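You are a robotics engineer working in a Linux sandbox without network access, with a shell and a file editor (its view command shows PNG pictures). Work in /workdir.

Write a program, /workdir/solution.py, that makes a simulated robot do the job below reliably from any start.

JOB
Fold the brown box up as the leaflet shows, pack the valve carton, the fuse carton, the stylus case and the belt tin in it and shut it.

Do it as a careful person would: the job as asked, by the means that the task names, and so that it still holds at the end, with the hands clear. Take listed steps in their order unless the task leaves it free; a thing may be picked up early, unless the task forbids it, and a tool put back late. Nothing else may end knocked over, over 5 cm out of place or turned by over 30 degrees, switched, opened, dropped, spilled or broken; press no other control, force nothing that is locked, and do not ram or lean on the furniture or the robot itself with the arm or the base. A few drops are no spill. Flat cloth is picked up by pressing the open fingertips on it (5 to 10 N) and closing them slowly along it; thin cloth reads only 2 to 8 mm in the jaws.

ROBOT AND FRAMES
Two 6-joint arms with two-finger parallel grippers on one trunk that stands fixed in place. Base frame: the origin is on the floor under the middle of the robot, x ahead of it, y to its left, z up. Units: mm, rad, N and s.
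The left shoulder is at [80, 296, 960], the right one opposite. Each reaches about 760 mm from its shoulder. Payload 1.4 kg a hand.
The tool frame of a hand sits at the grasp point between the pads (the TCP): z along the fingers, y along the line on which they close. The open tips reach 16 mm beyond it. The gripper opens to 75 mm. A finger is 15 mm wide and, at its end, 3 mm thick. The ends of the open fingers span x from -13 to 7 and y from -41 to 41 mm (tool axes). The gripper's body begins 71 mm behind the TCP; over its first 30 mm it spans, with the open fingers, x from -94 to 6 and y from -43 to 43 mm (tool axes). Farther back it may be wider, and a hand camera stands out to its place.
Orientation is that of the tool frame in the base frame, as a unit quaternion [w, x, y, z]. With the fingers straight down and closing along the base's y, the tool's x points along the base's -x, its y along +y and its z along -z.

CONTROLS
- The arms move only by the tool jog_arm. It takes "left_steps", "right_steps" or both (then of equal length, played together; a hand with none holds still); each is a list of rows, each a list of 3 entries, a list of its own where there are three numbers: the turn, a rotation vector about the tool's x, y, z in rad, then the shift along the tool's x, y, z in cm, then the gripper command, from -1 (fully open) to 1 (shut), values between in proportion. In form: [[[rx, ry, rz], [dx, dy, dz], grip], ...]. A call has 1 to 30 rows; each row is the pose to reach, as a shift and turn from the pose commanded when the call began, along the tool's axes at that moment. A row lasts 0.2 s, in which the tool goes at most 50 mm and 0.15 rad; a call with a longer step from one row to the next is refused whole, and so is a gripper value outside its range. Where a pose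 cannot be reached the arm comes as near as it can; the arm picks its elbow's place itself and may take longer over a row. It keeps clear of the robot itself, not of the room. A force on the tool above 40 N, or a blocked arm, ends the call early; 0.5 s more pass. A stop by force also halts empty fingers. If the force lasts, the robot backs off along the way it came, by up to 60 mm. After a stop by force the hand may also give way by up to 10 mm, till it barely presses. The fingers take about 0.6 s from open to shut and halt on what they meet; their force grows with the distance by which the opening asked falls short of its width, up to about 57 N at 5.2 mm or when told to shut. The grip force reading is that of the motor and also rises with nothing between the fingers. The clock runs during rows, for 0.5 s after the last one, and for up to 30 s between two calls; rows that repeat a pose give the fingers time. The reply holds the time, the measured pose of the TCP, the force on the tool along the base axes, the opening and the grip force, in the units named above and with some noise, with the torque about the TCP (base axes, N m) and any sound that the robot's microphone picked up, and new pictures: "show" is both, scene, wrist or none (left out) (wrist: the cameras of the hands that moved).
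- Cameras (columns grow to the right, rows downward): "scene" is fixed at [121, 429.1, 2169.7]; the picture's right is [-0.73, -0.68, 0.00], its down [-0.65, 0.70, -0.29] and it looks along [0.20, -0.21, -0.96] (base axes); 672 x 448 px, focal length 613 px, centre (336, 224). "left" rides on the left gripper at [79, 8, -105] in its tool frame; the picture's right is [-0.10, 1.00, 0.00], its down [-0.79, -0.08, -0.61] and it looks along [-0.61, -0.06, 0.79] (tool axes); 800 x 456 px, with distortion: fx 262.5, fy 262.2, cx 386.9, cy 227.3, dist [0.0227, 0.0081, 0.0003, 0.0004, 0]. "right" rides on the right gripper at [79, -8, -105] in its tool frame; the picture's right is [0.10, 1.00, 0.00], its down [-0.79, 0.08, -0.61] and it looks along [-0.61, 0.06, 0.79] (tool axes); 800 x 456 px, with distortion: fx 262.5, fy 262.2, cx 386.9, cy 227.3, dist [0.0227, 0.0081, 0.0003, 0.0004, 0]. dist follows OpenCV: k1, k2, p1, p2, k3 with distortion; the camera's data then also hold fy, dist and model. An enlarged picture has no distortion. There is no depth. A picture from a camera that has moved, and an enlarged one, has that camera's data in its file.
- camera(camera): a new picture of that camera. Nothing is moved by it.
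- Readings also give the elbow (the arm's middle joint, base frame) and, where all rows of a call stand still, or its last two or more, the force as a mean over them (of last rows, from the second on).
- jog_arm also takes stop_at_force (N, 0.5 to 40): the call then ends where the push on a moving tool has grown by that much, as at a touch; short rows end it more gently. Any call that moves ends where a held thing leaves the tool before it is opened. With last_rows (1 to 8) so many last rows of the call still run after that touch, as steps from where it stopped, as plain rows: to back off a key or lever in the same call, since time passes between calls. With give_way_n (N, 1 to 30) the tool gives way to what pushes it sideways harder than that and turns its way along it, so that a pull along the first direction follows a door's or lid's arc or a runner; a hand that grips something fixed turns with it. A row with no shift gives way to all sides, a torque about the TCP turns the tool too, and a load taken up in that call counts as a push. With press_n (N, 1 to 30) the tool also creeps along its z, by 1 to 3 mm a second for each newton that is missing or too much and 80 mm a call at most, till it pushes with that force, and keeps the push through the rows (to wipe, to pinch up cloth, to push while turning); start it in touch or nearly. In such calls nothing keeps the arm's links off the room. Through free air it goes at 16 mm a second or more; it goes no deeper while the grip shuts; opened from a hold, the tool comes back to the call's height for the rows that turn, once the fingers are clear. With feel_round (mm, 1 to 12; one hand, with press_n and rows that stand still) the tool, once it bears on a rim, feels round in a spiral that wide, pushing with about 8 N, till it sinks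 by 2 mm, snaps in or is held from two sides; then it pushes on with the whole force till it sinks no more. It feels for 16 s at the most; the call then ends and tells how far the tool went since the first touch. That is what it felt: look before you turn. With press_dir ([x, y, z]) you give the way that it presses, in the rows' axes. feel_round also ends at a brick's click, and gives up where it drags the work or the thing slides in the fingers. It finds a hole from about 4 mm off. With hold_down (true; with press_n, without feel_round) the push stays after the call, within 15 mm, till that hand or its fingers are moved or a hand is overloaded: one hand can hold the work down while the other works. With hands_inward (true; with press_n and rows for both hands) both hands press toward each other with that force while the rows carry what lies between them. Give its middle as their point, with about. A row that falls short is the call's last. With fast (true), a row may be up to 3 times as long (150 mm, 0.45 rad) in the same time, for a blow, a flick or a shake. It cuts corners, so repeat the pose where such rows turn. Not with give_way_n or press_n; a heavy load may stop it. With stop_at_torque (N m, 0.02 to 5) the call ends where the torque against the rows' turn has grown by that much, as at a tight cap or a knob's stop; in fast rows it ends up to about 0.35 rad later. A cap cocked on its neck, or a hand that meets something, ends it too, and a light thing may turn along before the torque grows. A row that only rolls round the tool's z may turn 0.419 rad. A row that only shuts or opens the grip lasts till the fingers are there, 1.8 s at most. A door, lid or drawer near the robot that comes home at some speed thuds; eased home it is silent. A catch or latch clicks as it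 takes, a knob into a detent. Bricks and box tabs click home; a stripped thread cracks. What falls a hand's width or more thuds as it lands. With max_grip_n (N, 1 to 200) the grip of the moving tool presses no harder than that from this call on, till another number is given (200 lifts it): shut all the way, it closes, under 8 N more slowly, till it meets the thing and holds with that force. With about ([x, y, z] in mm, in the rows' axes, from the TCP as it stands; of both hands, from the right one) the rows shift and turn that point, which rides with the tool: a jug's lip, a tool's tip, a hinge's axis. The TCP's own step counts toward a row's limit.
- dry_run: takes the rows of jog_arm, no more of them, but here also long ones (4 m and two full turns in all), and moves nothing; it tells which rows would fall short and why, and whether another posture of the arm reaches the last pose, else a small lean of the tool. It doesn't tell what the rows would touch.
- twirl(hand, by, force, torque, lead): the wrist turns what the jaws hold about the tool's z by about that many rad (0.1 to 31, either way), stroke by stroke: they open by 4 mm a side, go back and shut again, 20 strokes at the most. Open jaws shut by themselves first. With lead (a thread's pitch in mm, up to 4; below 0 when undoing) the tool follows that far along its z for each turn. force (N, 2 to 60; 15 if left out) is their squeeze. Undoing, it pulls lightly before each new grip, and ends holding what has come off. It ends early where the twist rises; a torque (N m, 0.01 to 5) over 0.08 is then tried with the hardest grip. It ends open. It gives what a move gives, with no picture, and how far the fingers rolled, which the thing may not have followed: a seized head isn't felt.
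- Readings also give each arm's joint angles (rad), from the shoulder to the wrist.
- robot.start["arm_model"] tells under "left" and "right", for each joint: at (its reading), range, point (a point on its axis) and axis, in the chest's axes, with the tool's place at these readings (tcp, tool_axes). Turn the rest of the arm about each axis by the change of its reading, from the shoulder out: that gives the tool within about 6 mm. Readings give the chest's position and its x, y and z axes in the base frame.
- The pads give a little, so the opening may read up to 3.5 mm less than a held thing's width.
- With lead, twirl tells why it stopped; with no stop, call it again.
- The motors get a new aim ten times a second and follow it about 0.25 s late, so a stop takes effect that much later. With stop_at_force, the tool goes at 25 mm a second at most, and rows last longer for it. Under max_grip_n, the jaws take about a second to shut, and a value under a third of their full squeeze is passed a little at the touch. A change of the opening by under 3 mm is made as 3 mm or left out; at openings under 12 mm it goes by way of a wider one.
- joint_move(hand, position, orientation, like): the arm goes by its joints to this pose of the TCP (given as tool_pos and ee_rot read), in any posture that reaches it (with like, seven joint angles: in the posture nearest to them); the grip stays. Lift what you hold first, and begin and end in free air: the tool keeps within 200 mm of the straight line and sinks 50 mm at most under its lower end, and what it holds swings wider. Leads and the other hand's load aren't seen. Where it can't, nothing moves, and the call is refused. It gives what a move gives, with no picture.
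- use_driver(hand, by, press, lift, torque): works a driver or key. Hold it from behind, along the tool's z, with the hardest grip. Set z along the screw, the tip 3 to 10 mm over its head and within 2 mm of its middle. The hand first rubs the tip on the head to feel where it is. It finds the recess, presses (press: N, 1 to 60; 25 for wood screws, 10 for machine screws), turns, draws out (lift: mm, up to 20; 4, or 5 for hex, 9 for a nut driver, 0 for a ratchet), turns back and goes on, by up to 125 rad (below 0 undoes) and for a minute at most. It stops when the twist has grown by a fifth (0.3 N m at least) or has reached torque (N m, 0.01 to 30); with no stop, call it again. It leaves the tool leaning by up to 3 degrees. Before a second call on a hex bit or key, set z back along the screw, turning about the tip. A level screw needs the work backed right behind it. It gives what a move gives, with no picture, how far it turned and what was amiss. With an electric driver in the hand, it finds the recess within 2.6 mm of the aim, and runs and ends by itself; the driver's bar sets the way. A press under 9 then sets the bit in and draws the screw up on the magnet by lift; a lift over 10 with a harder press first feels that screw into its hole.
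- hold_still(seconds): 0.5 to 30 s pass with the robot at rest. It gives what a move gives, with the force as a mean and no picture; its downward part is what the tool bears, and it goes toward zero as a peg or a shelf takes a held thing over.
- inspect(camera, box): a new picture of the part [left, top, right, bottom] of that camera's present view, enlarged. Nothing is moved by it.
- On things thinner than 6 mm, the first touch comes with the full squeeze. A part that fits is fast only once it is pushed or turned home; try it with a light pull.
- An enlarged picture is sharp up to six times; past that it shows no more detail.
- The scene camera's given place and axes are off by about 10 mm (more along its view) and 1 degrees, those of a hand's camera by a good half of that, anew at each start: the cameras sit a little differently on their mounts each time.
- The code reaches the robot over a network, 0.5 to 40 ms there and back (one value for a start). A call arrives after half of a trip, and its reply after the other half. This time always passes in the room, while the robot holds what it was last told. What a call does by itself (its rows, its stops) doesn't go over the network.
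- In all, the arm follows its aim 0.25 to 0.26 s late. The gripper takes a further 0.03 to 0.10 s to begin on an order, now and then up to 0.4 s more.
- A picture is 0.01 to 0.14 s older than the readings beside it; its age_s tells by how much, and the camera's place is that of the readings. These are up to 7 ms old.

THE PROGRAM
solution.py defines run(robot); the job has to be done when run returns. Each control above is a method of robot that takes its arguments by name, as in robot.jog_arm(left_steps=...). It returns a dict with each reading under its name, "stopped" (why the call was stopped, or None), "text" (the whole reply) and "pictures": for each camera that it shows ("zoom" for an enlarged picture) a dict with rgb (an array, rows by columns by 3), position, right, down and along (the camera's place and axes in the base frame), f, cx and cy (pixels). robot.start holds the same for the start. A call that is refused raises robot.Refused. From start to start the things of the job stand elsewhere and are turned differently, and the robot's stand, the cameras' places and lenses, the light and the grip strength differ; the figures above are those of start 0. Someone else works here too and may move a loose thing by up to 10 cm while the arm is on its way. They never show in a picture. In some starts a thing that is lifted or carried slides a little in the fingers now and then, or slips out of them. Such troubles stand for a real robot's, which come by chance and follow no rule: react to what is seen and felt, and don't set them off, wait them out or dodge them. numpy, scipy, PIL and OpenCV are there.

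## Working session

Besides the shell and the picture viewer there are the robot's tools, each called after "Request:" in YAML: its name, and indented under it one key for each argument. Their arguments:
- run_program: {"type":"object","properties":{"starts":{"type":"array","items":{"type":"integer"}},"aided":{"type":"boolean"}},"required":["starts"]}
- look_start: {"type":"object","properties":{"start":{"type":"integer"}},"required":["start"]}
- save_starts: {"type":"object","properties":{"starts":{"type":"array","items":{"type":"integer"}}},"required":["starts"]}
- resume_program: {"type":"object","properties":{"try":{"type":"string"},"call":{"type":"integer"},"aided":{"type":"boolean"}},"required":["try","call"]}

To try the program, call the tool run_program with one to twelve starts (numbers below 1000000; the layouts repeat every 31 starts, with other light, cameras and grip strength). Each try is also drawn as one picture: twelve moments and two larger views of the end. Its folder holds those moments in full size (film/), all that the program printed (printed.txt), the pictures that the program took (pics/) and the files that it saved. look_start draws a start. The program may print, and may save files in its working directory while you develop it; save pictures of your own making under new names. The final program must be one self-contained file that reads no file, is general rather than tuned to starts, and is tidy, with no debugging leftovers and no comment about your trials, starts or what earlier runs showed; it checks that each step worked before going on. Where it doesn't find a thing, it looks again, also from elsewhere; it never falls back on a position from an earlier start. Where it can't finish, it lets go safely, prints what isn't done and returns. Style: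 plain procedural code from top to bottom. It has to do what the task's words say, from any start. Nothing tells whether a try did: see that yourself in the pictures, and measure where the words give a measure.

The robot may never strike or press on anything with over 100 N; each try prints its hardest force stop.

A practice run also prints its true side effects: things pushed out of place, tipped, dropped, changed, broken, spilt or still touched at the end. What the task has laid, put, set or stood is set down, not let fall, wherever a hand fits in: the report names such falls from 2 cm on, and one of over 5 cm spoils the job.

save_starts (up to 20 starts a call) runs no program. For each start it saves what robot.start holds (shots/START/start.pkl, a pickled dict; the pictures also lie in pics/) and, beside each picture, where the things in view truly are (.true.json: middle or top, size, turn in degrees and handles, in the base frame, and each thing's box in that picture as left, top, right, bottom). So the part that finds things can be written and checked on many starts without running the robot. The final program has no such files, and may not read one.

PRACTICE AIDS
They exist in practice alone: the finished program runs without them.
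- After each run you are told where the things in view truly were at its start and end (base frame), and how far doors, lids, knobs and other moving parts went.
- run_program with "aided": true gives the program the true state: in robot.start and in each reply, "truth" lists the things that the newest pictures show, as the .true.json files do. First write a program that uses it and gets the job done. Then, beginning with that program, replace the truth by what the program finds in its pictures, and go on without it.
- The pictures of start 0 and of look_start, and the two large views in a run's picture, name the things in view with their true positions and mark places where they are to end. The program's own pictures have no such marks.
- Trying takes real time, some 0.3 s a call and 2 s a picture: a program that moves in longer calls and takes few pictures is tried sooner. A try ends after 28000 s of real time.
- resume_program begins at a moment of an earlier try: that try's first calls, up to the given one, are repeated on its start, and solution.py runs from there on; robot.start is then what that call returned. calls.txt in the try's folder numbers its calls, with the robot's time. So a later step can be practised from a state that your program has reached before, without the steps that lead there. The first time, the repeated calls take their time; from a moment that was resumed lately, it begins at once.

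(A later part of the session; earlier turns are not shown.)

```bash
cd /workdir; cat src/e_plan.py src/h_pack.py src/z_run.py
```

```text
# ---------------------------------------------------------------- keeping track of the box, and placing it for a step

PLACES = np.mgrid[250:581:12, -20:421:12, -80:61:7].reshape(3, -1).T.astype(float)
BALANCE = [(-22, 25), (22, 25), (-22, 85), (22, 85)]
AMPLE = 26.0
LOCKED = {'front wall': 89.5, 'wall top': 80, 'inner wall': 99, 'left side': 88.6, 'right side': 88.6, 'left front ear': 89.6,
          'right front ear': 89.6}


def box_corners():
    frames = panel_frames(S.angles)
    return np.vstack([moved(frame, np.c_[panel.outline, np.full(len(panel.outline), HALF_CARD)])
                      for frame, panel in zip(frames, PANELS.values())])


def clear_height():
    return max(95, box_corners()[:, 2].max() + 45)


def match_box(view, given, doubtful, reach, swing, step):
    """The fit of the box to a view, after a search for its pose and for the angles of the doubtful panels."""
    box, angles = search_pose(view, S.box, given, reach, swing, step), dict(given)
    slack = {name: 10 if name in doubtful else 4 for name in angles
             if name in doubtful or (angles[name] > 3 and angles[name] != LOCKED.get(name))}
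    box = fit_box(view, box, angles, {}, [10, 10, 3, 0.5, 0.5, 3], (8, 5)).box
    for name, (low, high) in doubtful.items():
        angles[name] = search_angle(view, box, angles, name, low, high)
    fit = fit_box(view, box, angles, slack, [10, 10, 3, 0.5, 0.5, 3], (7, 5, 4, 3, 3))
    fit.angles = {name: fit.angles[name] if fit.doubt.get(name, 9) < 3 else given[name] for name in given}
    fit.unsure = {name: span for name, span in doubtful.items() if fit.doubt[name] >= 3}
    return fit


def see_box(view, guesses):
    """The best fit of the box to a view, whose pose and angles are then taken on; None if none is good."""
    for search in ((16, 4, 4), (130, 40, 8)):
        fits = [match_box(view, {**S.angles, **angles}, ranges, *search) for angles, ranges in guesses]
        fit = max(fits, key=lambda fit: fit.match * fit.support ** 0.15)
        if fit.match > 0.5 and fit.support > (20 if fit.match > 0.75 else 35) and fit.place_doubt < 1.8:
            S.box, S.angles = on_table(*planar(fit.box)), fit.angles
            return fit
    return None


def look(focus=(0, 20), doubtful=None, guesses=None):
    """Finds the box's pose and its panels' angles anew, with the left hand's camera.

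    doubtful gives a range for each angle that may have changed much. guesses, where the box may be in one of several
    states, gives for each its angles and its doubtful ones.
    """
    guesses, placed = guesses or [({}, doubtful or {})], False
    park('right')
    for roll, extra in ((0, 0), (65, 20), (-65, 20), (0, 90), (40, 100)):
        T = viewpoint('left', moved(S.box, [*focus, 0]), roll, height=max(160, clear_height() + 10) + extra)
        if T is None:
            continue
        travel('left', T, OPEN, frame=WORLD)
        fit = see_box(view_of(snapshot('left')), guesses)
        if fit:
            guesses, placed = [({}, fit.unsure)], True
            if not fit.unsure:
                return
    if not placed:
        raise Setback('the box was not made out')


def room_round(T, gap, held=None):
    """How far a hand at T, in the box frame, keeps from the edges of all panels but a held one and what that carries."""
    frames = panel_frames(S.angles)[EDGES.panel]
    points = moved(inverse(T), np.einsum('nij,nj->ni', frames[:, :3, :3], EDGES.point) + frames[:, :3, 3])
    points = points[~CARRIES[NAMES.index(held)][EDGES.panel]] if held else points
    return min((points @ planes[:, :3].T + planes[:, 3]).max(1).min() for planes in (ConvexHull(part).equations for part in hand_parts(gap)))


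def clearance(points):
    """How far points keep from the board, the things on it, the leaflet, and the robot's stand and shoulders."""
    cells, (x, y, height) = map_cell(points), np.moveaxis(points - TABLE * Z, -1, 0)
    board = lookup(S.from_board, cells)
    return np.min([np.maximum(board - 3, 3 * (height - 13)), np.maximum(board + 22, 3 * (height - 32)),
                   lookup(S.from_leaflet, cells) - 12, np.maximum(x - 172, height - 140),
                   np.hypot(x - 60, abs(y) - 300) - 95], 0).min(-1)


def placed_at(boxes, points):
    return np.asarray(points, float) @ np.swapaxes(boxes[:, :3, :3], 1, 2) + boxes[:, None, :3, 3]


def footing(boxes, rests):
    """How far within the table's edges these points of the box are."""
    points = placed_at(boxes, [(x, y, 0) for x, y in rests])
    return np.minimum(points[..., 0] - S.near_edge, S.left_edge - points[..., 1]).min(-1) - 6


def leeway(boxes, hand, point):
    """The margin that a waypoint has at each of these poses of the box, of reach and of clearance, in mm."""
    T = boxes @ point.pose
    corners = np.vstack(hand_parts(point.gap or 0)[:3] + [CAMERA])
    return np.minimum(200 * (joints_for(hand, T)[1] - 0.02), clearance(placed_at(T, corners)))


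def plan(left=(), right=(), rests=(), worth=0, **choices):
    """What a step asks of the box's place: the hands' waypoints, and the points that must lie on the table."""
    return SimpleNamespace(ways=[('left', point) for point in left] + [('right', point) for point in right],
                           rests=BALANCE + list(rests), worth=worth, **choices)


def margins(places, wish):
    boxes = on_table(*places.T)
    margin = np.minimum(footing(boxes, wish.rests), AMPLE)
    alive = np.flatnonzero(margin > -15)
    margin[alive] = np.minimum(margin[alive], clearance(placed_at(boxes[alive], box_corners())) + 4)
    for hand, point in wish.ways:
        alive = alive[margin[alive] > -15]
        margin[alive] = np.minimum(margin[alive], leeway(boxes[alive], hand, point))
    return margin


def best_place(wishes, turnable):
    """The wish and the place for the box that leave the widest margin for the shortest way."""
    here = planar(S.box)
    far, twist = np.hypot(*(PLACES - here)[:, :2].T), abs(PLACES[:, 2] - here[2])
    keep = turnable | (twist < 3.6 + 0.08 * far)
    places, cost = PLACES[keep], (far / 30 + twist / 10 + abs(PLACES[:, 2] + 10) / 8)[keep]
    corners = box_corners()
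    tightest = min(3, clearance(placed_at(S.box[None], corners))[0] - 1)
    best = (-np.inf, None, None, None)
    for wish in wishes:
        if wish.worth + AMPLE > best[0]:
            margin = margins(places, wish)
            score = np.where(margin > -15, margin - cost + wish.worth, -np.inf)
            for index in np.argsort(-score)[:200]:
                on_the_way = on_table(*(here + np.outer([0.2, 0.4, 0.6, 0.8], places[index] - here)).T)
                if score[index] > best[0] and clearance(placed_at(on_the_way, corners)).min() > tightest:
                    best = (score[index], wish, places[index], margin[index])
    return best[1:]


def stations_to(place, share, stride):
    """The box's poses on that share of the way to a place."""
    here = planar(S.box)
    goal = here + share * (place - here)
    count = 1 + int(max(np.hypot(*(goal - here)[:2]) / stride, abs(goal - here)[2] / (stride / 4.5)))
    return on_table(*np.linspace(here, goal, count + 1).T)


def slide_to(place, T, share):
    """With the left hand holding the box at T, takes the box that share of the way to a place."""
    stations = stations_to(place, share, 18)
    move('left', [way(box @ T) for box in [*stations, stations[-1]]], frame=WORLD)
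    S.box = stations[-1]


def drag_to(place, T, share):
    """With the left hand's fingertips pressed on the flat box at T, drags it that share of the way to a place."""
    stations = inverse(S.box) @ stations_to(place, share, 30)
    travel('left', backed_out(T, 42), OPEN)
    move('left', [way(raised(T, 6), stride=10), way(T, rows=2), way(T, force=-8 * Z, rows=4)])
    follow('left', [(way(box @ T, force=-8 * Z), unit(stations[-1][:3, 3])) for box in stations[1:]], 4, 10)
    move('left', [way(stations[-1] @ T, rows=4), way(raised(stations[-1] @ T, 30))])
    S.box = S.box @ stations[-1]


def reachable_share(hand, place, points):
    """How much of the way to a place the hand can follow the box, and its least margin on that stretch."""
    here, shares = planar(S.box), np.linspace(0, 1, 11)
    boxes = on_table(*(here + np.outer(shares, place - here)).T)
    margin = np.minimum.accumulate(np.min([leeway(boxes, hand, point) for point in points], 0))
    return (shares[margin > 0][-1], margin[margin > 0][-1]) if margin[0] > 0 else (0, 0)


def side_grip(name, angle, y=0, camera_side=90, slant=0):
    """A side between the fingers, when it stands at this angle."""
    side = PANELS[name]
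    return turn(side.axis, angle - 90, side.crease) @ slanted(hand_pose([side.crease[0], y, 23], camera_side), slant)


def take_hold(hand, T, gap, least, most, what):
    travel(hand, backed_out(T, 42), gap)
    move(hand, [way(T, stride=12), way(T)])
    clamp(hand, least, most, what)
    if squeeze(hand) < 20:
        set_jaws(hand, opening(hand) + 10, 2)
        clamp(hand, least, most, what)


def leave_hold(hand, gap, length=45):
    let_go(hand, gap)
    move(hand, [way(backed_out(aim(hand), length), stride=15)])


def move_box(place):
    """Takes the box to a place or toward it, by a side that is up or by pressing on its floor; tells if it could."""
    park('right')
    sides = [name for name in ('left side', 'right side') if S.angles[name] > 55]
    grips = [(side_grip(name, S.angles[name], y, side, slant), 32, name) for slant in (0, 20, -15) for name in sides
             for side, y in ((90, -15), (270, 0))]
    if not S.packed:
        grips += [(hand_pose([0, 10, 2.8], 180, lean, 180) @ turn(Z, roll), OPEN, None) for lean in (0, 15, 30) for roll in (0, 90)]
    best = (0, -np.inf)
    for rank, (T, gap, side) in enumerate(grips):
        if min(room_round(backed_out(T, back), gap, side) for back in (0, 42)) > 4:
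            share, margin = reachable_share('left', place, [way(T, gap), way(backed_out(T, 45), gap)])
            best = max(best, (share * (1 if side else 0.6), min(margin, AMPLE) - rank, share, T, side), key=lambda option: option[:2])
    if best[0] == 0:
        return False
    share, T, side = best[2:]
    if side:
        take_hold('left', T, 32, 1, 5, side)
        slide_to(place, T, share)
        leave_hold('left', 30)
    else:
        drag_to(place, T, share)
    return True


def arrange(wishes, focus=(0, 20), held=None):
    """Gets the box to a place where one of the wishes can be met, and gives that wish; held is a waypoint that holds it."""
    enough = 14
    for _ in range(4):
        here = [margins(planar(S.box)[None], wish)[0] for wish in wishes]
        chosen = max(range(len(wishes)), key=lambda k: here[k] + wishes[k].worth * (here[k] > 4) - 99 * (here[k] <= 4))
        if here[chosen] + wishes[chosen].worth >= enough:
            return wishes[chosen]
        wish, place, margin = best_place(wishes, held is not None or S.angles['left side'] > 55)
        if wish is None or margin + wish.worth < here[chosen] + wishes[chosen].worth + 5:
            break
        if here[chosen] > 0 and (abs(place - planar(S.box)) < [8, 8, 3]).all():
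            break
        enough = min(8, margin / 2) + wish.worth
        if held:
            slide_to(place, held.pose, reachable_share('left', place, [held])[0])
        elif move_box(place):
            look(focus=focus)
        else:
            break
    if here[chosen] < -6:
        raise Setback('there is no room for the next step')
    return wishes[chosen]




# ---------------------------------------------------------------- packing

GRIP_HEIGHT, HOVER = 12.0, 55.0
LOOKOUTS = [((450, -180), 0, 240), ((520, -130), 50, 170), ((380, -150), -50, 170), ((540, -280), -40, 170),
            ((360, -290), 40, 170), ((420, 20), 0, 230)]


def spot_thing(view, name, middle, reach):
    """Notes where the thing lies, if the view shows it."""
    score, T = max(sightings(view, THINGS[name], middle, reach), key=lambda sighting: sighting[0], default=(0, None))
    if score > 0.5:
        S.places[name] = T
    return score > 0.5


def search_for(name):
    """Looks for a thing round where it was last seen, and then over the board and the box from several places."""
    near = [(S.places.pop(name)[:2, 3], 0, 170)] if name in S.places else []
    for middle, roll, height in near + LOOKOUTS + [(S.box[:2, 3], 0, 200)]:
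        T = viewpoint('right', np.r_[middle, TABLE], roll, height=max(height, clear_height()))
        if T is not None:
            travel('right', T, OPEN, frame=WORLD)
            view = view_of(snapshot('right'))
            for other in THINGS:
                if other not in S.places and other not in S.packed:
                    spot_thing(view, other, middle, 280)
            if name in S.places:
                return
    raise Setback(f'the {name} was not found')


def grip_margin(name, T, gap):
    """The margin, of reach and of room, that the open hand has when it comes down to T."""
    corners = moved(T, np.vstack(hand_parts(gap)[:3] + [CAMERA]))
    margins_ = [200 * (joints_for('right', raised(T, height))[1] - 0.02) for height in (0, HOVER)]
    margins_.append(min(lookup(S.from_leaflet, map_cell(corners)).min() - 12, AMPLE))
    low = moved(T, [(x, sign * (gap / 2 + 5), -12) for x in (-18, -6, 6) for sign in (-1, 1)])
    for other, place in [*S.places.items(), *((other, S.box @ T) for other, T in S.packed.items())]:
        if other != name:
            margins_.append(4 * outside_of(THINGS[other], *moved(inverse(place), low)[:, :2].T).min())
    if min(margins_) > -10:
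        margins_.append(4 * room_round(inverse(S.box) @ T, gap))
    return min(margins_)


def gripping(place, camera_side, lean, slant):
    """The hand with its pads on the middle of a thing that stands at place."""
    T = hand_pose(place + Z * (GRIP_HEIGHT + 0.25 * abs(lean)), camera_side, lean, camera_side + 90)
    return slanted(T, slant) @ shift([0, 0, 5 / cos(slant)])


def choose_grip(name, gap, liked):
    """The best pose for the hand across the thing, given in the thing's frame, and its slant."""
    item, best = THINGS[name], (-np.inf,)
    leans = [lean for lean in (0, -10, 10, -20, 20) if item.width / 2 * sin(abs(lean)) + 0.25 * abs(lean) < item.height - 12]
    for lean, slant in ((lean, slant) for lean in leans for slant in (0, 14, 28, 38, 48, -12)):
        cost = 0.8 * abs(lean) + 0.25 * abs(slant - liked) + 8 * (abs(slant - liked) > 15)
        for side in range(0, 360, 30 if item.round else 180):
            if best[0] < AMPLE - cost:
                T = gripping(ZERO, side, lean, slant)
                margin = grip_margin(name, S.places[name] @ T, gap)
                best = max(best, (margin - cost - 50 * (margin < 1), margin, slant, T), key=lambda option: option[0])
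    if best[1] < -5:
        raise Setback(f'the {name} lies where the hand cannot take it')
    return best[3], best[2]


def pick_up(name, liked):
    """Hovers over the thing until a picture shows it right under the hand, and takes it; gives the hand's slant."""
    item = THINGS[name]
    gap = item.width + 22
    for _ in range(5):
        if name not in S.places:
            search_for(name)
        before, (grip, slant) = S.places[name], choose_grip(name, gap, liked)
        travel('right', raised(before @ grip, HOVER), OPEN, 85, WORLD)
        if not spot_thing(view_of(snapshot('right')), name, before[:2, 3], 130):
            search_for(name)
            continue
        x, y, yaw = planar(inverse(before) @ S.places[name])
        yaw = 0 if item.round else (yaw + 90) % 180 - 90
        if np.hypot(x, y) < 14 and abs(yaw) < 15:
            T = raised(before @ shift([x, y, 0]) @ turn(Z, yaw) @ grip, S.places[name][2, 3] - before[2, 3])
            move('right', [way(raised(T, 35), gap, rows=3), way(raised(T, 24), rows=2), way(T, stride=8), way(T)], frame=WORLD)
            S.carrying = T
            clamp('right', item.width - 5, item.width + 4, name)
            return slant
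    raise Setback(f'the {name} was not where it had been seen')


def carry_to(goal, height):
    """Takes what the right hand holds to above goal: low, and at that height only near the box's walls."""
    def lifted(T):
        apart = (abs(moved(inverse(S.box), T[:3, 3])[:2]) - [97, 69]).max()
        return eased('right', raised(T, TABLE + np.interp(apart, [50, 90], [height, height - 18]) - T[2, 3]))

    first, last = (joints_for('right', lifted(T))[0] for T in (S.aim['right'].pose, goal))
    count = int(abs(last - first).max() / 0.09) + 1
    path = [lifted(tips_at('right', first + (last - first) * k / count)) for k in range(count + 1)]
    move('right', [way(path[0], stride=12)] + [way(T, stride=22) for T in path[1:]] + [way(path[-1])], frame=WORLD)


def set_down(T):
    """Lowers what the right hand holds until it bears on what is under it, and lets go of it."""
    move('right', [way(raised(T, 14), stride=12), way(raised(T, -3), stride=4), way(raised(T, -3))], frame=WORLD)
    S.carrying = None
    let_go('right', opening('right') + 14)
    move('right', [way(raised(T, 22), stride=10), way(eased('right', raised(T, HOVER + 8)), stride=15)], frame=WORLD)


def placing(name, slant):
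    """The hand over a thing's spot, its camera toward the front, slanted no more than the front wall allows."""
    x, y = THINGS[name].spot
    return gripping(np.array([x, y, FLOOR]), 270, 0, min(slant, 40 + y / 2))


def pack(name):
    """Puts one thing in its spot in the box, and makes sure by a picture that it lies there."""
    wanted = [other for other in THINGS if other not in S.packed]
    wish = arrange([plan(right=[way(raised(placing(other, slant), up), 40) for other in wanted for up in (0, 55)],
                         rests=[(x, y) for x in (-54, 54) for y in (-30, 30)], worth=worth, slant=slant)
                    for slant, worth in ((14, 0), (28, -5), (38, -12))])
    park('left')
    item, slant = THINGS[name], pick_up(name, wish.slant)
    T = placing(name, wish.slant)
    for _ in range(3):
        goal = S.box @ T
        carry_to(goal, 70 + item.length / 2 * abs(sin(slant - wish.slant)))
        if not see_box(view_of(snapshot('right')), [({}, {})]):
            raise Setback('the box was not made out from above it')
        if np.linalg.norm((S.box @ T - goal)[:3, 3]) < 12:
            break
    move('right', [way(raised(T, aim('right')[2, 3] - T[2, 3]), rows=2)])
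    set_down(S.box @ T)
    set_jaws('right', OPEN, 2)
    S.places[name] = raised(S.box @ shift([*item.spot, 0]) @ turn(Z, 90), FLOOR)
    if not spot_thing(view_of(snapshot('right')), name, S.places[name][:2, 3], 130):
        search_for(name)
    x, y, yaw = planar(inverse(S.box) @ S.places[name])
    if abs(x - item.spot[0]) < 11 and abs(y - item.spot[1]) < item.play and (item.round or abs(cos(yaw)) < 0.4):
        S.packed[name] = inverse(S.box) @ S.places.pop(name)
    return name in S.packed
# ---------------------------------------------------------------- the job

def begin(robot):
    S.robot, S.reading, S.heard, S.adrift, S.carrying = robot, robot.start, '', set(), None
    S.errors = {hand: np.zeros(15) for hand in HANDS}
    S.first_joints = {hand: read_joints(hand) for hand in HANDS}
    S.command, S.joints, S.aim, S.lag = {}, {}, {}, {}
    for hand in HANDS:
        take_over(hand, OPEN)
    S.angles, S.farthest, S.places, S.packed = dict(FLAT), 520, {}, {}


def get_clear():
    """Lets go of whatever the hands hold or press on, and takes them out of the way."""
    try:
        if S.carrying is not None and opening('right') > 15:
            carry_to(S.carrying, 80)
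            set_down(S.carrying)
    except Setback as setback:
        print(f'While putting a thing back: {setback}')
    S.carrying = None
    for hand in ('right', 'left'):
        T = S.aim[hand].pose
        for goal in (backed_out(T, 50), shift([10, 0, 50]) @ T, shift([40, 0, 25]) @ T):
            try:
                move(hand, [way(S.aim[hand].pose, min(OPEN, opening(hand) + 22), rows=4)], frame=WORLD)
                move(hand, [way(eased(hand, goal), stride=15)], frame=WORLD)
                park(hand)
                break
            except Setback as setback:
                print(f'While getting clear: {setback}')


def look_after_setback(step, *arguments):
    """Looks at the box with an open mind about the panels that the step was moving."""
    if step is roll_front_wall:
        look_at_front_wall()
    elif step in (shut_lid, press_home):
        look_at_lid()
    elif step is not survey:
        moving = {fold_ears: EARS, raise_front_wall: ['front wall'], raise_back_wall: ['back wall', 'lid']}.get(step, arguments)
        look(doubtful={name: (0, 100) for name in moving if name in PANELS})


def attempt(what, step, *arguments):
    """Tries a step until it reports that it is done; after a setback the hands get clear and the box is looked at anew."""
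    shaken = False
    for _ in range(6):
        try:
            if shaken:
                look_after_setback(step, *arguments)
            shaken = False
            if step(*arguments):
                return True
        except Setback as setback:
            print(f'While trying to {what}: {setback}')
            get_clear()
            shaken = True
    return False


def run(robot):
    begin(robot)
    steps = [('find the box and measure the arms', survey),
             ('fold the left side up', fold_flap, 'left side'),
             ('fold the right side up', fold_flap, 'right side'),
             ('fold the ears in', fold_ears),
             ('raise the front wall', raise_front_wall),
             ('roll the front wall over the ears', roll_front_wall),
             ('lock the tabs', lock_tabs),
             ('fold the left wing', flatten_wing, 'left lid wing'),
             ('fold the right wing', flatten_wing, 'right lid wing'),
             ("fold the lid's flap", fold_flap, 'lid flap'),
             ('raise the back wall', raise_back_wall),
             *[(f'pack the {name}', pack, name) for name in THINGS],
             ('shut the lid', shut_lid),
             ('press the lid and the tabs home', press_home)]
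    for index, (what, step, *arguments) in enumerate(steps):
        if not attempt(what, step, *arguments):
            get_clear()
            print('Not done: ' + '; '.join(what for what, *_ in steps[index:]) + '.')
            return
    for hand in HANDS:
        park(hand)
```

```bash
cd /workdir; cat src/f_fold.py
```

```text
# ---------------------------------------------------------------- sides, wings and the lid's flap

# For each flap: a point on its crease, its length, the angle to fold it to, how often, and the least rest wanted.
FLAPS = {'left side': ((-96.5, 0), 48, 138, 3, 71), 'right side': ((96.5, 0), 48, 138, 3, 71),
         'left lid wing': ((-92.2, 193), 41, 128, 1, 55), 'right lid wing': ((92.2, 193), 41, 128, 1, 55),
         'lid flap': ((-10, 246), 39.6, 110, 1, 44)}
RAISED, SQUARE = 22, 88


def flap(name, side):
    """A flap as the left hand works on it, with its camera to one side or the other along the crease."""
    crease, length, top, times, rest = FLAPS[name]
    out = PANELS[name].out
    return SimpleNamespace(name=name, crease=np.r_[crease, 0], length=length, top=top, times=times, rest=rest, out=out,
                           outward=heading(out), camera_side=out + 90 * side, side=side)


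def on_base(f, depth):
    """A point of the panel that carries the flap, that far from the crease."""
    return (f.crease - depth * f.outward)[:2]


def near_flap(f):
    return 0.5 * f.crease[:2] + [0, 0.25 * f.crease[1]]


def pinned(f, depth, lean, gap, press=0, push=0, height=2.8, asked=None, share=1.0, **pace):
    """The inner fingertip on the base, depth from the crease, and the hand leaning over the base."""
    middle = f.crease + f.outward * (gap / 2 * cos(lean) - depth) + Z * (height + gap / 2 * sin(lean))
    return way(hand_pose(middle, f.camera_side, lean, f.out + 180), gap if asked is None else asked,
               -press * Z - push * f.outward, [0, -f.side * gap / 2 * share, 0], **pace)


def pinned_to(f, depth, out, height, press, **options):
    """As pinned, with the outer fingertip that far out from the crease and that high."""
    return pinned(f, depth, atan2(height - 2.8, out + depth), min(OPEN, np.hypot(out + depth, height - 2.8)), press, **options)


def land(f, depth, lean, press, share):
    move('left', [pinned(f, depth, lean, OPEN, height=8, stride=12), pinned(f, depth, lean, OPEN, height=6, rows=2),
                  pinned(f, depth, lean, OPEN, 0, height=2, rows=2), pinned(f, depth, lean, OPEN, 3, 0, 2, share=share, rows=2),
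                  pinned(f, depth, lean, OPEN, press, share=share, rows=4)])


def gap_at_edge(f, depth, angle, lean):
    """The opening at a lean, when the flap's edge, met at angle, stays on the same spot of the outer finger."""
    spot = (depth + f.length * cos(angle)) * sin(2.5) + f.length * sin(angle) * cos(2.5)
    now = lean + np.degrees(np.arcsin(min(1, (spot + depth * sin(lean)) / f.length)))
    return depth * cos(lean) + f.length * cos(now - lean), now


def pry(f, depth, angle, tilt, press):
    """With the base pinned, the outer finger catches the flap's edge and the hand tilts; gives the likely rest."""
    closed = dict(press=press, push=3, asked=0)
    gap = gap_at_edge(f, depth, angle, -2.5)[0]
    move('left', [pinned(f, depth, -2.5, gap, share=0.5, rows=rows, **closed) for rows in (1, 4)], grip=12)
    move('left', [pinned(f, depth, lean, gap_at_edge(f, depth, angle, lean)[0], **closed) for lean, in ramp(6, (-2.5, tilt))], grip=12)
    gap = gap_at_edge(f, depth, angle, tilt)[0]
    move('left', [pinned(f, depth, tilt, gap, 9, rows=2), pinned(f, depth, tilt - 8, OPEN, 7, rows=3),
                  pinned(f, depth, -2.5, OPEN, 6, share=0.5, rows=4)], grip=12)
    return 0.57 * (gap_at_edge(f, depth, angle, tilt)[1] - 9)


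def by_faces(f, angle, radius):
    """The flap, standing at angle, between the fingers, whose tips are radius from the crease."""
    tips = f.crease + HALF_CARD * Z + radius * (Z * sin(angle) + f.outward * cos(angle))
    return hand_pose(tips, f.camera_side, angle - 90, f.out + 180)


def scoop(f, angle, lean):
    """The waypoints that take the outer finger under the raised edge and shut the jaws, and the radius of the grip."""
    depth = min(18, (f.length * sin(angle) - 1.5) / cos(lean))
    up, across = f.outward * sin(lean) + Z * cos(lean), Z * sin(lean) - f.outward * cos(lean)

    def at(now, gap, off=ZERO):
        edge = f.crease + f.length * (f.outward * cos(now) + Z * sin(now))
        return hand_pose(edge - depth * up + across * gap / 2 + off, f.camera_side, lean, f.out)

    def needed(now):
        return (depth * cos(now + lean) + 2.8) / sin(now + lean)

    path = [way(at(angle, 60, 14 * f.outward + 35 * Z), 60), way(at(angle, 60, 14 * f.outward + 8 * Z), 60, stride=12),
            way(at(angle, 60, 10 * f.outward), 60, rows=2), way(at(angle, needed(angle) + 8), needed(angle) + 8, rows=6)]
    path += [way(at(now, needed(now)), needed(now) - 3 if needed(now) > 11 else 0) for now in np.linspace(angle, 90 - lean, 7)]
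    return path + [way(by_faces(f, 90 - lean, f.length - depth), 0)], f.length - depth


def raise_flap(name):
    """Pries a flat flap up until it stays high enough for a finger to get under it."""
    if S.angles[name] >= RAISED:
        return True
    depth = min(27, OPEN - FLAPS[name][1] - 7)
    wishes = [plan([pinned(f, depth, -2.5, OPEN), pinned(f, depth, 34, 45), pinned(f, depth, -2.5, OPEN, height=30)]
                   + scoop(f, 24, 15)[0][1::5], rests=[on_base(f, depth - 8), on_base(f, 60)], flap=f)
              for f in (flap(name, 1), flap(name, -1))]
    f = arrange(wishes, near_flap(wishes[0].flap)).flap
    park('right')
    travel('left', pinned(f, depth, -2.5, OPEN, height=30).pose, OPEN)
    angle = max(0, S.angles[name])
    for tilt in (18, 32) if angle < 8 else (35,):
        land(f, depth, -2.5, 19, 0.4)
        angle = pry(f, depth, angle, tilt, 19)
    move('left', [pinned(f, depth, -2.5, OPEN, height=4, rows=3), pinned(f, depth, -2.5, OPEN, height=45)])
    S.angles[name] = min(angle, 25)
    look(focus=near_flap(f), doubtful={name: (0, 60)})
    return S.angles[name] >= RAISED


def fold_flap(name):
    """Takes a raised flap by its faces and bends it well past upright, so that it stays up."""
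    if S.angles[name] >= FLAPS[name][4]:
        return True
    if not raise_flap(name):
        return False
    angle = S.angles[name]
    wishes = [plan(scoop(f, angle, min(lean, 88 - angle))[0][::2], rests=[on_base(f, 50)], worth=worth, flap=f, lean=min(lean, 88 - angle))
              for lean, worth in ((20, 0), (14, -8)) for f in (flap(name, 1), flap(name, -1))]
    chosen = arrange(wishes, near_flap(wishes[0].flap))
    f, (path, radius) = chosen.flap, scoop(chosen.flap, S.angles[name], chosen.lean)
    park('right')
    travel('left', path[0].pose, 60)
    move('left', path[1:])
    clamp('left', 1, 5, name)
    loose = 82 if f.times > 1 else 72
    move('left', [way(by_faces(f, loose, radius), rows=2)])
    S.angles[name] = loose
    arrange([plan([way(by_faces(f, now, reach), 30) for now, reach in ((f.top, radius), (110, radius), (loose, radius + 35))],
                  rests=[on_base(f, 110)])], held=way(by_faces(f, loose, radius), 0))
    for _ in range(f.times):
        move('left', [way(by_faces(f, now, radius)) for now in [*np.arange(loose + 3, f.top, 6.5), f.top, f.top]])
        move('left', [way(by_faces(f, now, radius)) for now in [*np.arange(f.top, loose, -6.5), loose]])
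    leave_hold('left', 30, 35)
    S.angles[name] = f.rest + 6
    look(focus=near_flap(f), doubtful={name: (15, 100)})
    return S.angles[name] >= f.rest


def flattening(f, angle, depth=46, press=19):
    """The waypoints along which the outer finger lays a wing flat on the lid, and those that let it up again."""
    down = []
    for now, lean in [(angle, 6)] + ramp(8, (angle, 120), (6, 31)):
        gap = depth * cos(lean) + f.length * cos(now - lean) if now - lean < 90 else depth * sin(now) / sin(now - lean)
        down.append(pinned(f, depth, lean, min(gap, OPEN), press, 4))
    down += [pinned_to(f, depth, 25 * cos(now) + 1.4 * sin(now), 1.4 + 25 * sin(now) - 1.4 * cos(now), press, push=4) for now in (130, 140, 150)]
    down += [pinned_to(f, depth + 3, -26, 9, press, share=0), pinned_to(f, depth + 10, -27, 6, press, share=-0.5),
             pinned_to(f, depth + 10, -27, 4, press + 2, share=-1, rows=3)]
    up = [pinned_to(f, depth + 5, -26, 9, press, share=0)]
    up += [pinned_to(f, depth, out, height, 0.8 * press) for out, height in ((-22, 13), (-14, 21), (-4, 24), (8, 22))]
    return down, up + [pinned(f, depth, 8, 72, 0.6 * press, rows=3)]


def flatten_wing(name):
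    """Creases a wing flat onto the lid; it then stands square by itself and goes into the box with the lid."""
    if S.angles[name] >= SQUARE:
        return True
    if not fold_flap(name):
        return False
    wishes = [plan([pinned(f, 46, 6, OPEN, height=48)] + flattening(f, 65)[0][::4], rests=[on_base(f, 5), on_base(f, 70)], flap=f)
              for f in (flap(name, 1), flap(name, -1))]
    f = arrange(wishes, near_flap(wishes[0].flap)).flap
    angle = S.angles[name]
    first = min(46, 63 - f.length * cos(angle))
    park('right')
    travel('left', pinned(f, first, 6, OPEN, height=48).pose, OPEN)
    move('left', [pinned(f, first, 6, OPEN, height=9, stride=12), pinned(f, 46, 6, OPEN, height=8, rows=3)])
    for _ in range(3 if angle < 80 else 2):
        land(f, 46, 6, 19, 1)
        for path in flattening(f, angle):
            move('left', path)
        angle = max(angle, 85)
    move('left', [pinned(f, 46, 8, 72, rows=2), pinned(f, 46, 8, 72, height=55, stride=15)])
    S.angles[name] = 92
    look(focus=near_flap(f), doubtful={name: (50, 115)})
    return S.angles[name] >= SQUARE


# ---------------------------------------------------------------- the ears

EARS = {'left front ear': (-1, -1), 'right front ear': (1, -1), 'right back ear': (1, 1), 'left back ear': (-1, 1)}
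EAR_TOP, EAR_REST = 140, 68


def ear_grip(name, angle):
    """An ear, turned inward by angle, between the fingers, which come down along its side."""
    x_sign, y_sign = EARS[name]
    up, inward = np.array([x_sign * cos(84), 0, sin(84)]), np.array([-x_sign * sin(84), 0, cos(84)])
    along = y_sign * Y * cos(angle) + inward * sin(angle)
    tips = np.array([96.5 * x_sign, 65.8 * y_sign, HALF_CARD]) + 23 * up + (32 if x_sign < 0 else 42) * along
    return pose(np.c_[x_sign * along, np.cross(-up, x_sign * along), -up], tips)


def fold_ear(name):
    first = float(np.clip(S.angles[name], 0, 80))
    take_hold('left', ear_grip(name, first), 36, 1, 5, name)
    for start in (first, 80, 80):
        move('left', [way(ear_grip(name, angle)) for angle in [*np.arange(start + 6, EAR_TOP, 6), EAR_TOP, EAR_TOP]])
        move('left', [way(ear_grip(name, angle)) for angle in np.arange(EAR_TOP, 79, -6)])
    leave_hold('left', 30)
    S.angles[name] = 77


def fold_ears():
    """The right hand holds the blank down by its front end while the left one turns each ear inward."""
    open_ears = [name for name in EARS if S.angles[name] < EAR_REST]
    if not open_ears:
        return True
    paths = [way(backed_out(ear_grip(name, angle), back), 36) for name in open_ears for angle, back in ((0, 42), (0, 0), (70, 0), (EAR_TOP, 0))]
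    holds = [(hand_pose([0, -158, 3.5], 180, lean, -80), worth) for lean, worth in ((45, 0), (38, -10))]
    T = arrange([plan(paths, [way(T, 0), way(raised(T, 30), 0)], [(0, -158)], worth, hold=T) for T, worth in holds]).hold
    travel('left', eased('left', S.box @ hand_pose([-60, 70, 110], 180)), frame=WORLD)
    travel('right', raised(T, 30), 0)
    move('right', [way(raised(T, 8), stride=15), way(T, rows=3), way(T, force=-3 * Z, rows=2), way(T, force=-15 * Z, rows=3)])
    for name in open_ears:
        fold_ear(name)
    move('right', [way(T, rows=3), way(raised(T, 70))])
    look(doubtful={name: (0, 100) for name in open_ears})
    return all(S.angles[name] >= EAR_REST for name in EARS)


# ---------------------------------------------------------------- the front wall

def along_strip(angle):
    return np.array([0, -cos(angle), sin(angle)])


def off_strip(angle):
    return np.array([0, sin(angle), cos(angle)])


def straddle(middle, lean, slant):
    """The jaws along the box's y and the camera to the left; the hand leans backward by lean, and to the left by slant."""
    return slanted(hand_pose(middle, 180, lean, 90), slant)


def fingertip(tip, finger, lean, gap, slant, force=ZERO, **pace):
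    """A waypoint for one fingertip of the right hand: finger is 1 for the rear one and -1 for the front one."""
    T = straddle(np.asarray(tip, float), lean, slant)
    return way(shift(-finger * gap / 2 * T[:3, 1]) @ T, gap, force, [0, finger * gap / 2, 0], **pace)


def holding_side(angle=89, press=0, rows=1):
    """The left hand on the left side, leaning back out of the right hand's way."""
    return way(side_grip('left side', angle, 30, 90, 26), None, [0, -press / 6, -press], rows=rows)


def under_front_wall(angle, slant, force=0):
    tip = [5, -69, HALF_CARD] + 35 * along_strip(angle) - HALF_CARD * off_strip(angle)
    return fingertip(tip, -1, -46, OPEN, slant, force * off_strip(angle))


def raise_front_wall():
    """The left hand lifts the blank's front end, and a finger of the right hand goes under it and pushes it upright."""
    if S.angles['front wall'] >= 25:
        return True

    def entry(slant):
        return [fingertip([5, y, z], -1, -50, OPEN, slant, stride=9) for y, z in ((-192, 45), (-190, 18), (-172, 16), (-125, 6), (-103, 6))]

    tilted = turn(X, -5, 285 * Y) @ holding_side(68).pose
    slant = arrange([plan([holding_side(), way(backed_out(holding_side(78).pose, 42), 36), way(tilted)],
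                          entry(slant) + [under_front_wall(90, slant)], [(-70, 0), (0, -69), (0, 170)], worth, slant=slant)
                     for slant, worth in ((10, 0), (20, -8))], (0, -20)).slant
    take_hold('left', holding_side(S.angles['left side'] + 2).pose, 36, 1, 5, 'left side')
    path = entry(slant)
    travel('right', path[0].pose, OPEN)
    play([way(tilted, rows=5), way(tilted, rows=2)], [way(path[1].pose, at=path[1].at, rows=5)])
    move('right', path[2:])
    play([holding_side(rows=5), holding_side(press=18, rows=4)], [way(path[-1].pose, force=5 * Z, at=path[-1].at, rows=7)])
    follow('right', [(under_front_wall(angle, slant), off_strip(angle)) for angle in (40, 55, 65, 75, 85, 92, 98)], 5, 14)
    move('right', [under_front_wall(angle, slant, force) for angle, force in ramp(5, (90, 45), (7, 0))]
         + [fingertip([5, y, z], -1, -48, OPEN, slant, stride=12) for y, z in ((-125, 17), (-185, 28), (-215, 60))])
    move('left', [holding_side(80, rows=4)])
    leave_hold('left', 30)
    S.angles['front wall'] = 38
    look(focus=(0, -30), doubtful={'front wall': (0, 70)})
    return S.angles['front wall'] >= 25


def on_inner_wall(front, top, inner, reach):
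    """The point of the inner wall's outer face that lies reach from its crease."""
    total = front + top + inner
    return ([5, -69, HALF_CARD] + 48 * along_strip(front) + 7 * along_strip(front + top) + reach * along_strip(total)
            - HALF_CARD * off_strip(total))


def taking_down(slant):
    """The steps in which the rear finger takes the inner wall down, with the front finger close before the wall."""
    return [(fingertip([5, -34, height], 1, -5, 37, slant), -Z) for height in (24, 18, 12, 6, 3)]


def rolling_flat(slant):
    """The way in, and the stages in which the rear finger stands the strip up and bends it over the ears.

    A stage is its steps, its first push and its hardest one.
    """
    def step(tip, lean, gap, push):
        return fingertip(tip, 1, lean, gap, slant), off_strip(push)

    first = S.angles['front wall'] - 5
    touch = on_inner_wall(first, S.angles['wall top'], S.angles['inner wall'], 14)
    entry = [fingertip(touch + off, 1, -50, 10, slant, stride=10) for off in ([0, -56, 25], [0, -48, -2], [0, -2, -2])]
    up = [step(on_inner_wall(front, bend, bend, 14), lean, gap, front + 2 * bend)
          for front, bend, lean, gap in ramp(6, (first, 90), (0, 5), (-50, -40), (10, 50))]
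    over = [step(on_inner_wall(90, top, 8, 14), lean, 50, 96 + 0.8 * top) for top, lean in ramp(9, (5, 104), (-40, -15))]
    across = [step(on_inner_wall(90, 90, inner, reach), -15, 50, push) for inner, reach, push in ((5, 21, 145), (10, 28, 150), (25, 28, 190))]
    across += [step(on_inner_wall(90, 95, 35, 28), lean, gap, 200) for lean, gap in ramp(2, (-15, -5), (50, 37))]
    return entry, [(up, 1, 8), (over, 6, 22), (across + taking_down(slant), 6, 16)]


def rolling_curled(slant):
    """The same for a strip that has been rolled and has sprung open: the front finger holds it up."""
    def step(front, back, height):
        lean, gap = atan2(front - height, back + 70.4), np.hypot(front - height, back + 70.4)
        return fingertip([5, back, height], 1, lean, gap, slant, 5 * Y), -Z

    first = S.angles['front wall']
    touch = under_front_wall(first, slant)
    entry = [way(shift(off) @ touch.pose, OPEN, stride=10) for off in ([0, -48, 20], [0, -45, -2], [0, -5, -2])]
    up = [(under_front_wall(angle, slant), off_strip(angle)) for angle, in ramp(6, (first, 90))]
    over = [step(*place) for place in ((36, -28, 74), (36, -37, 58), (33, -37, 49), (30, -36, 40), (25, -35, 31))]
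    return entry, [(up, 1, 8), (over + taking_down(slant), 0, 16)]


def squeezing(gap, height, lean, slant):
    """The jaws round the rolled wall, with the front finger on its face."""
    return straddle([5, gap / 2 - 70.4, height], lean, slant)


def look_at_front_wall():
    sprung = {**dict.fromkeys(LOCKED, 80), 'front wall': 50, 'wall top': 50, 'inner wall': 55}
    ranges = {'front wall': (0, 70)}
    look(focus=(0, -20), guesses=[(LOCKED, {}), (sprung, ranges), ({**sprung, 'wall top': 15, 'inner wall': 10}, ranges)])


def front_wall_is_rolled():
    return S.angles['inner wall'] == LOCKED['inner wall']


def roll_front_wall():
    """Rolls the front wall's strip over the ears and squeezes the inner wall against them."""
    if front_wall_is_rolled():
        return True
    if not raise_front_wall():
        return False
    rolling = rolling_curled if S.angles['wall top'] + S.angles['inner wall'] > 60 else rolling_flat

    def waypoints(slant):
        entry, stages = rolling(slant)
        return (entry + [point for steps, _, _ in stages for point, _ in steps[::-4]]
                + [way(squeezing(10, 60, -3, slant), 25), way(squeezing(10, 5, 2.5, slant), 25)])

    slant = arrange([plan([holding_side(), way(backed_out(holding_side(78).pose, 42), 36)], waypoints(slant), [(-70, 0), (0, -69)],
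                          worth, slant=slant) for slant, worth in ((10, 0), (20, -6), (28, -14))], (0, -20)).slant
    take_hold('left', holding_side(S.angles['left side'] + 2).pose, 36, 1, 5, 'left side')
    move('left', [holding_side(rows=3), holding_side(press=18, rows=4)])
    entry, stages = rolling(slant)
    travel('right', entry[0].pose, entry[0].gap)
    move('right', entry[1:])
    for stage in stages:
        follow('right', *stage)
    S.heard = ''
    move('right', [way(squeezing(gap, 4, -3, slant), 0) for gap in (37, 30, 20, 10, 10)]
         + [way(squeezing(10, 5, 2.5, slant), force=-4 * Z, rows=rows) for rows in (4, 2)])
    move('right', [way(squeezing(10, 5, 2, slant), gap, rows=rows) for gap, rows in ((13, 7), (25, 2))]
         + [way(squeezing(10, 8, -3, slant), rows=3), way(squeezing(10, 80, -3, slant), stride=15)])
    move('left', [holding_side(rows=2), holding_side(88, rows=2)])
    leave_hold('left', 30)
    look_at_front_wall()
    return front_wall_is_rolled()


def on_wall_top(x, press=0, lean=-56, **pace):
    """The right hand's shut fingers, leaning far forward, on the inner edge of the front wall's top."""
    return fingertip([x, -58.5, 50.5], 1, lean, 0, 0, [0, press / 7, -press], **pace)


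def press_wall_top(places):
    lean = arrange([plan(right=[way(raised(on_wall_top(x, 0, lean).pose, up), 0) for x in places for up in (0, 25)],
                         rests=[(x, -69) for x in places], worth=worth, lean=lean) for lean, worth in ((-56, 0), (-45, -5))]).lean
    park('left')
    travel('right', raised(on_wall_top(places[0], 0, lean).pose, 22), 0, 100)
    for x in places:
        T = on_wall_top(x, 0, lean).pose
        move('right', [way(raised(T, 12), stride=15), way(T, rows=3), on_wall_top(x, 23, lean, rows=8), on_wall_top(x, 23, lean, rows=3)])
        move('right', [way(T, rows=4), way(raised(T, 20), rows=2)])


def lock_tabs():
    """Presses the front wall's top down until both tabs have clicked into the floor."""
    if not roll_front_wall():
        return False
    for places in ([5], [-45, 45]):
        if S.heard.count('click') < 2:
            press_wall_top(places)
    if S.heard.count('click') < 2:
        look_at_front_wall()
        if front_wall_is_rolled():
            work_front_wall()
    return S.heard.count('click') >= 2


# ---------------------------------------------------------------- the back wall

def tipped(angle, slant, press=0, **pace):
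    """The left hand on the front wall, when the tray is tipped back by angle and pressed down at its back crease."""
    T = turn(X, -angle, PANELS['back wall'].crease) @ straddle([0, -65.5, 26], 0, slant)
    return way(T, 0, -press * Z, moved(inverse(T), 112 * Y), **pace)


def work_front_wall(tip=0):
    """Takes the front wall, tips the tray back by tip and down again, and leans the wall inward, which seats its tabs."""
    slant = arrange([plan([tipped(angle, slant) for angle in (tip, 0, tip / 2)] + [way(backed_out(tipped(0, slant).pose, 42), 40)],
                          rests=[(-60, 69), (60, 69), (-60, 135), (60, 135)], worth=worth, slant=slant)
                     for slant, worth in ((20, 0), (8, -4), (30, -4))]).slant
    park('right')
    upright = tipped(0, slant).pose
    take_hold('left', upright, 40, 6, 12, 'front wall')
    try:
        move('left', [tipped(angle, slant, min(12, angle)) for angle in [*range(0, tip, 4), tip, tip]])
    except Setback as setback:
        print(f'While tipping the tray: {setback}')
        tip = int(np.degrees(np.linalg.norm(spin_of(upright[:3, :3].T @ aim('left')[:3, :3]))))
    move('left', [tipped(angle, slant, max(0, angle / 4 - 10)) for angle in [*range(tip, 0, -6), 0]] + [way(upright, force=-4 * Z, rows=4)])
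    move('left', [way(turn(X, -lean, [0, -65.5, 30]) @ upright, force=-16 * Z, rows=rows) for lean, rows in ((0, 5), (8, 5), (16, 5), (16, 2))])
    move('left', [way(aim('left'), 24, rows=6)])
    leave_hold('left', 30)


def raise_back_wall():
    """Tips the tray onto its back wall and down again, which creases the back wall so that it stays up."""
    if S.angles['back wall'] < 22:
        work_front_wall(84)
        S.angles.update({'back wall': 33, 'lid': 17})
        look(doubtful={'back wall': (0, 60), 'lid': (0, 40)})
    press_wall_top([5])
    return S.angles['back wall'] >= 22
```

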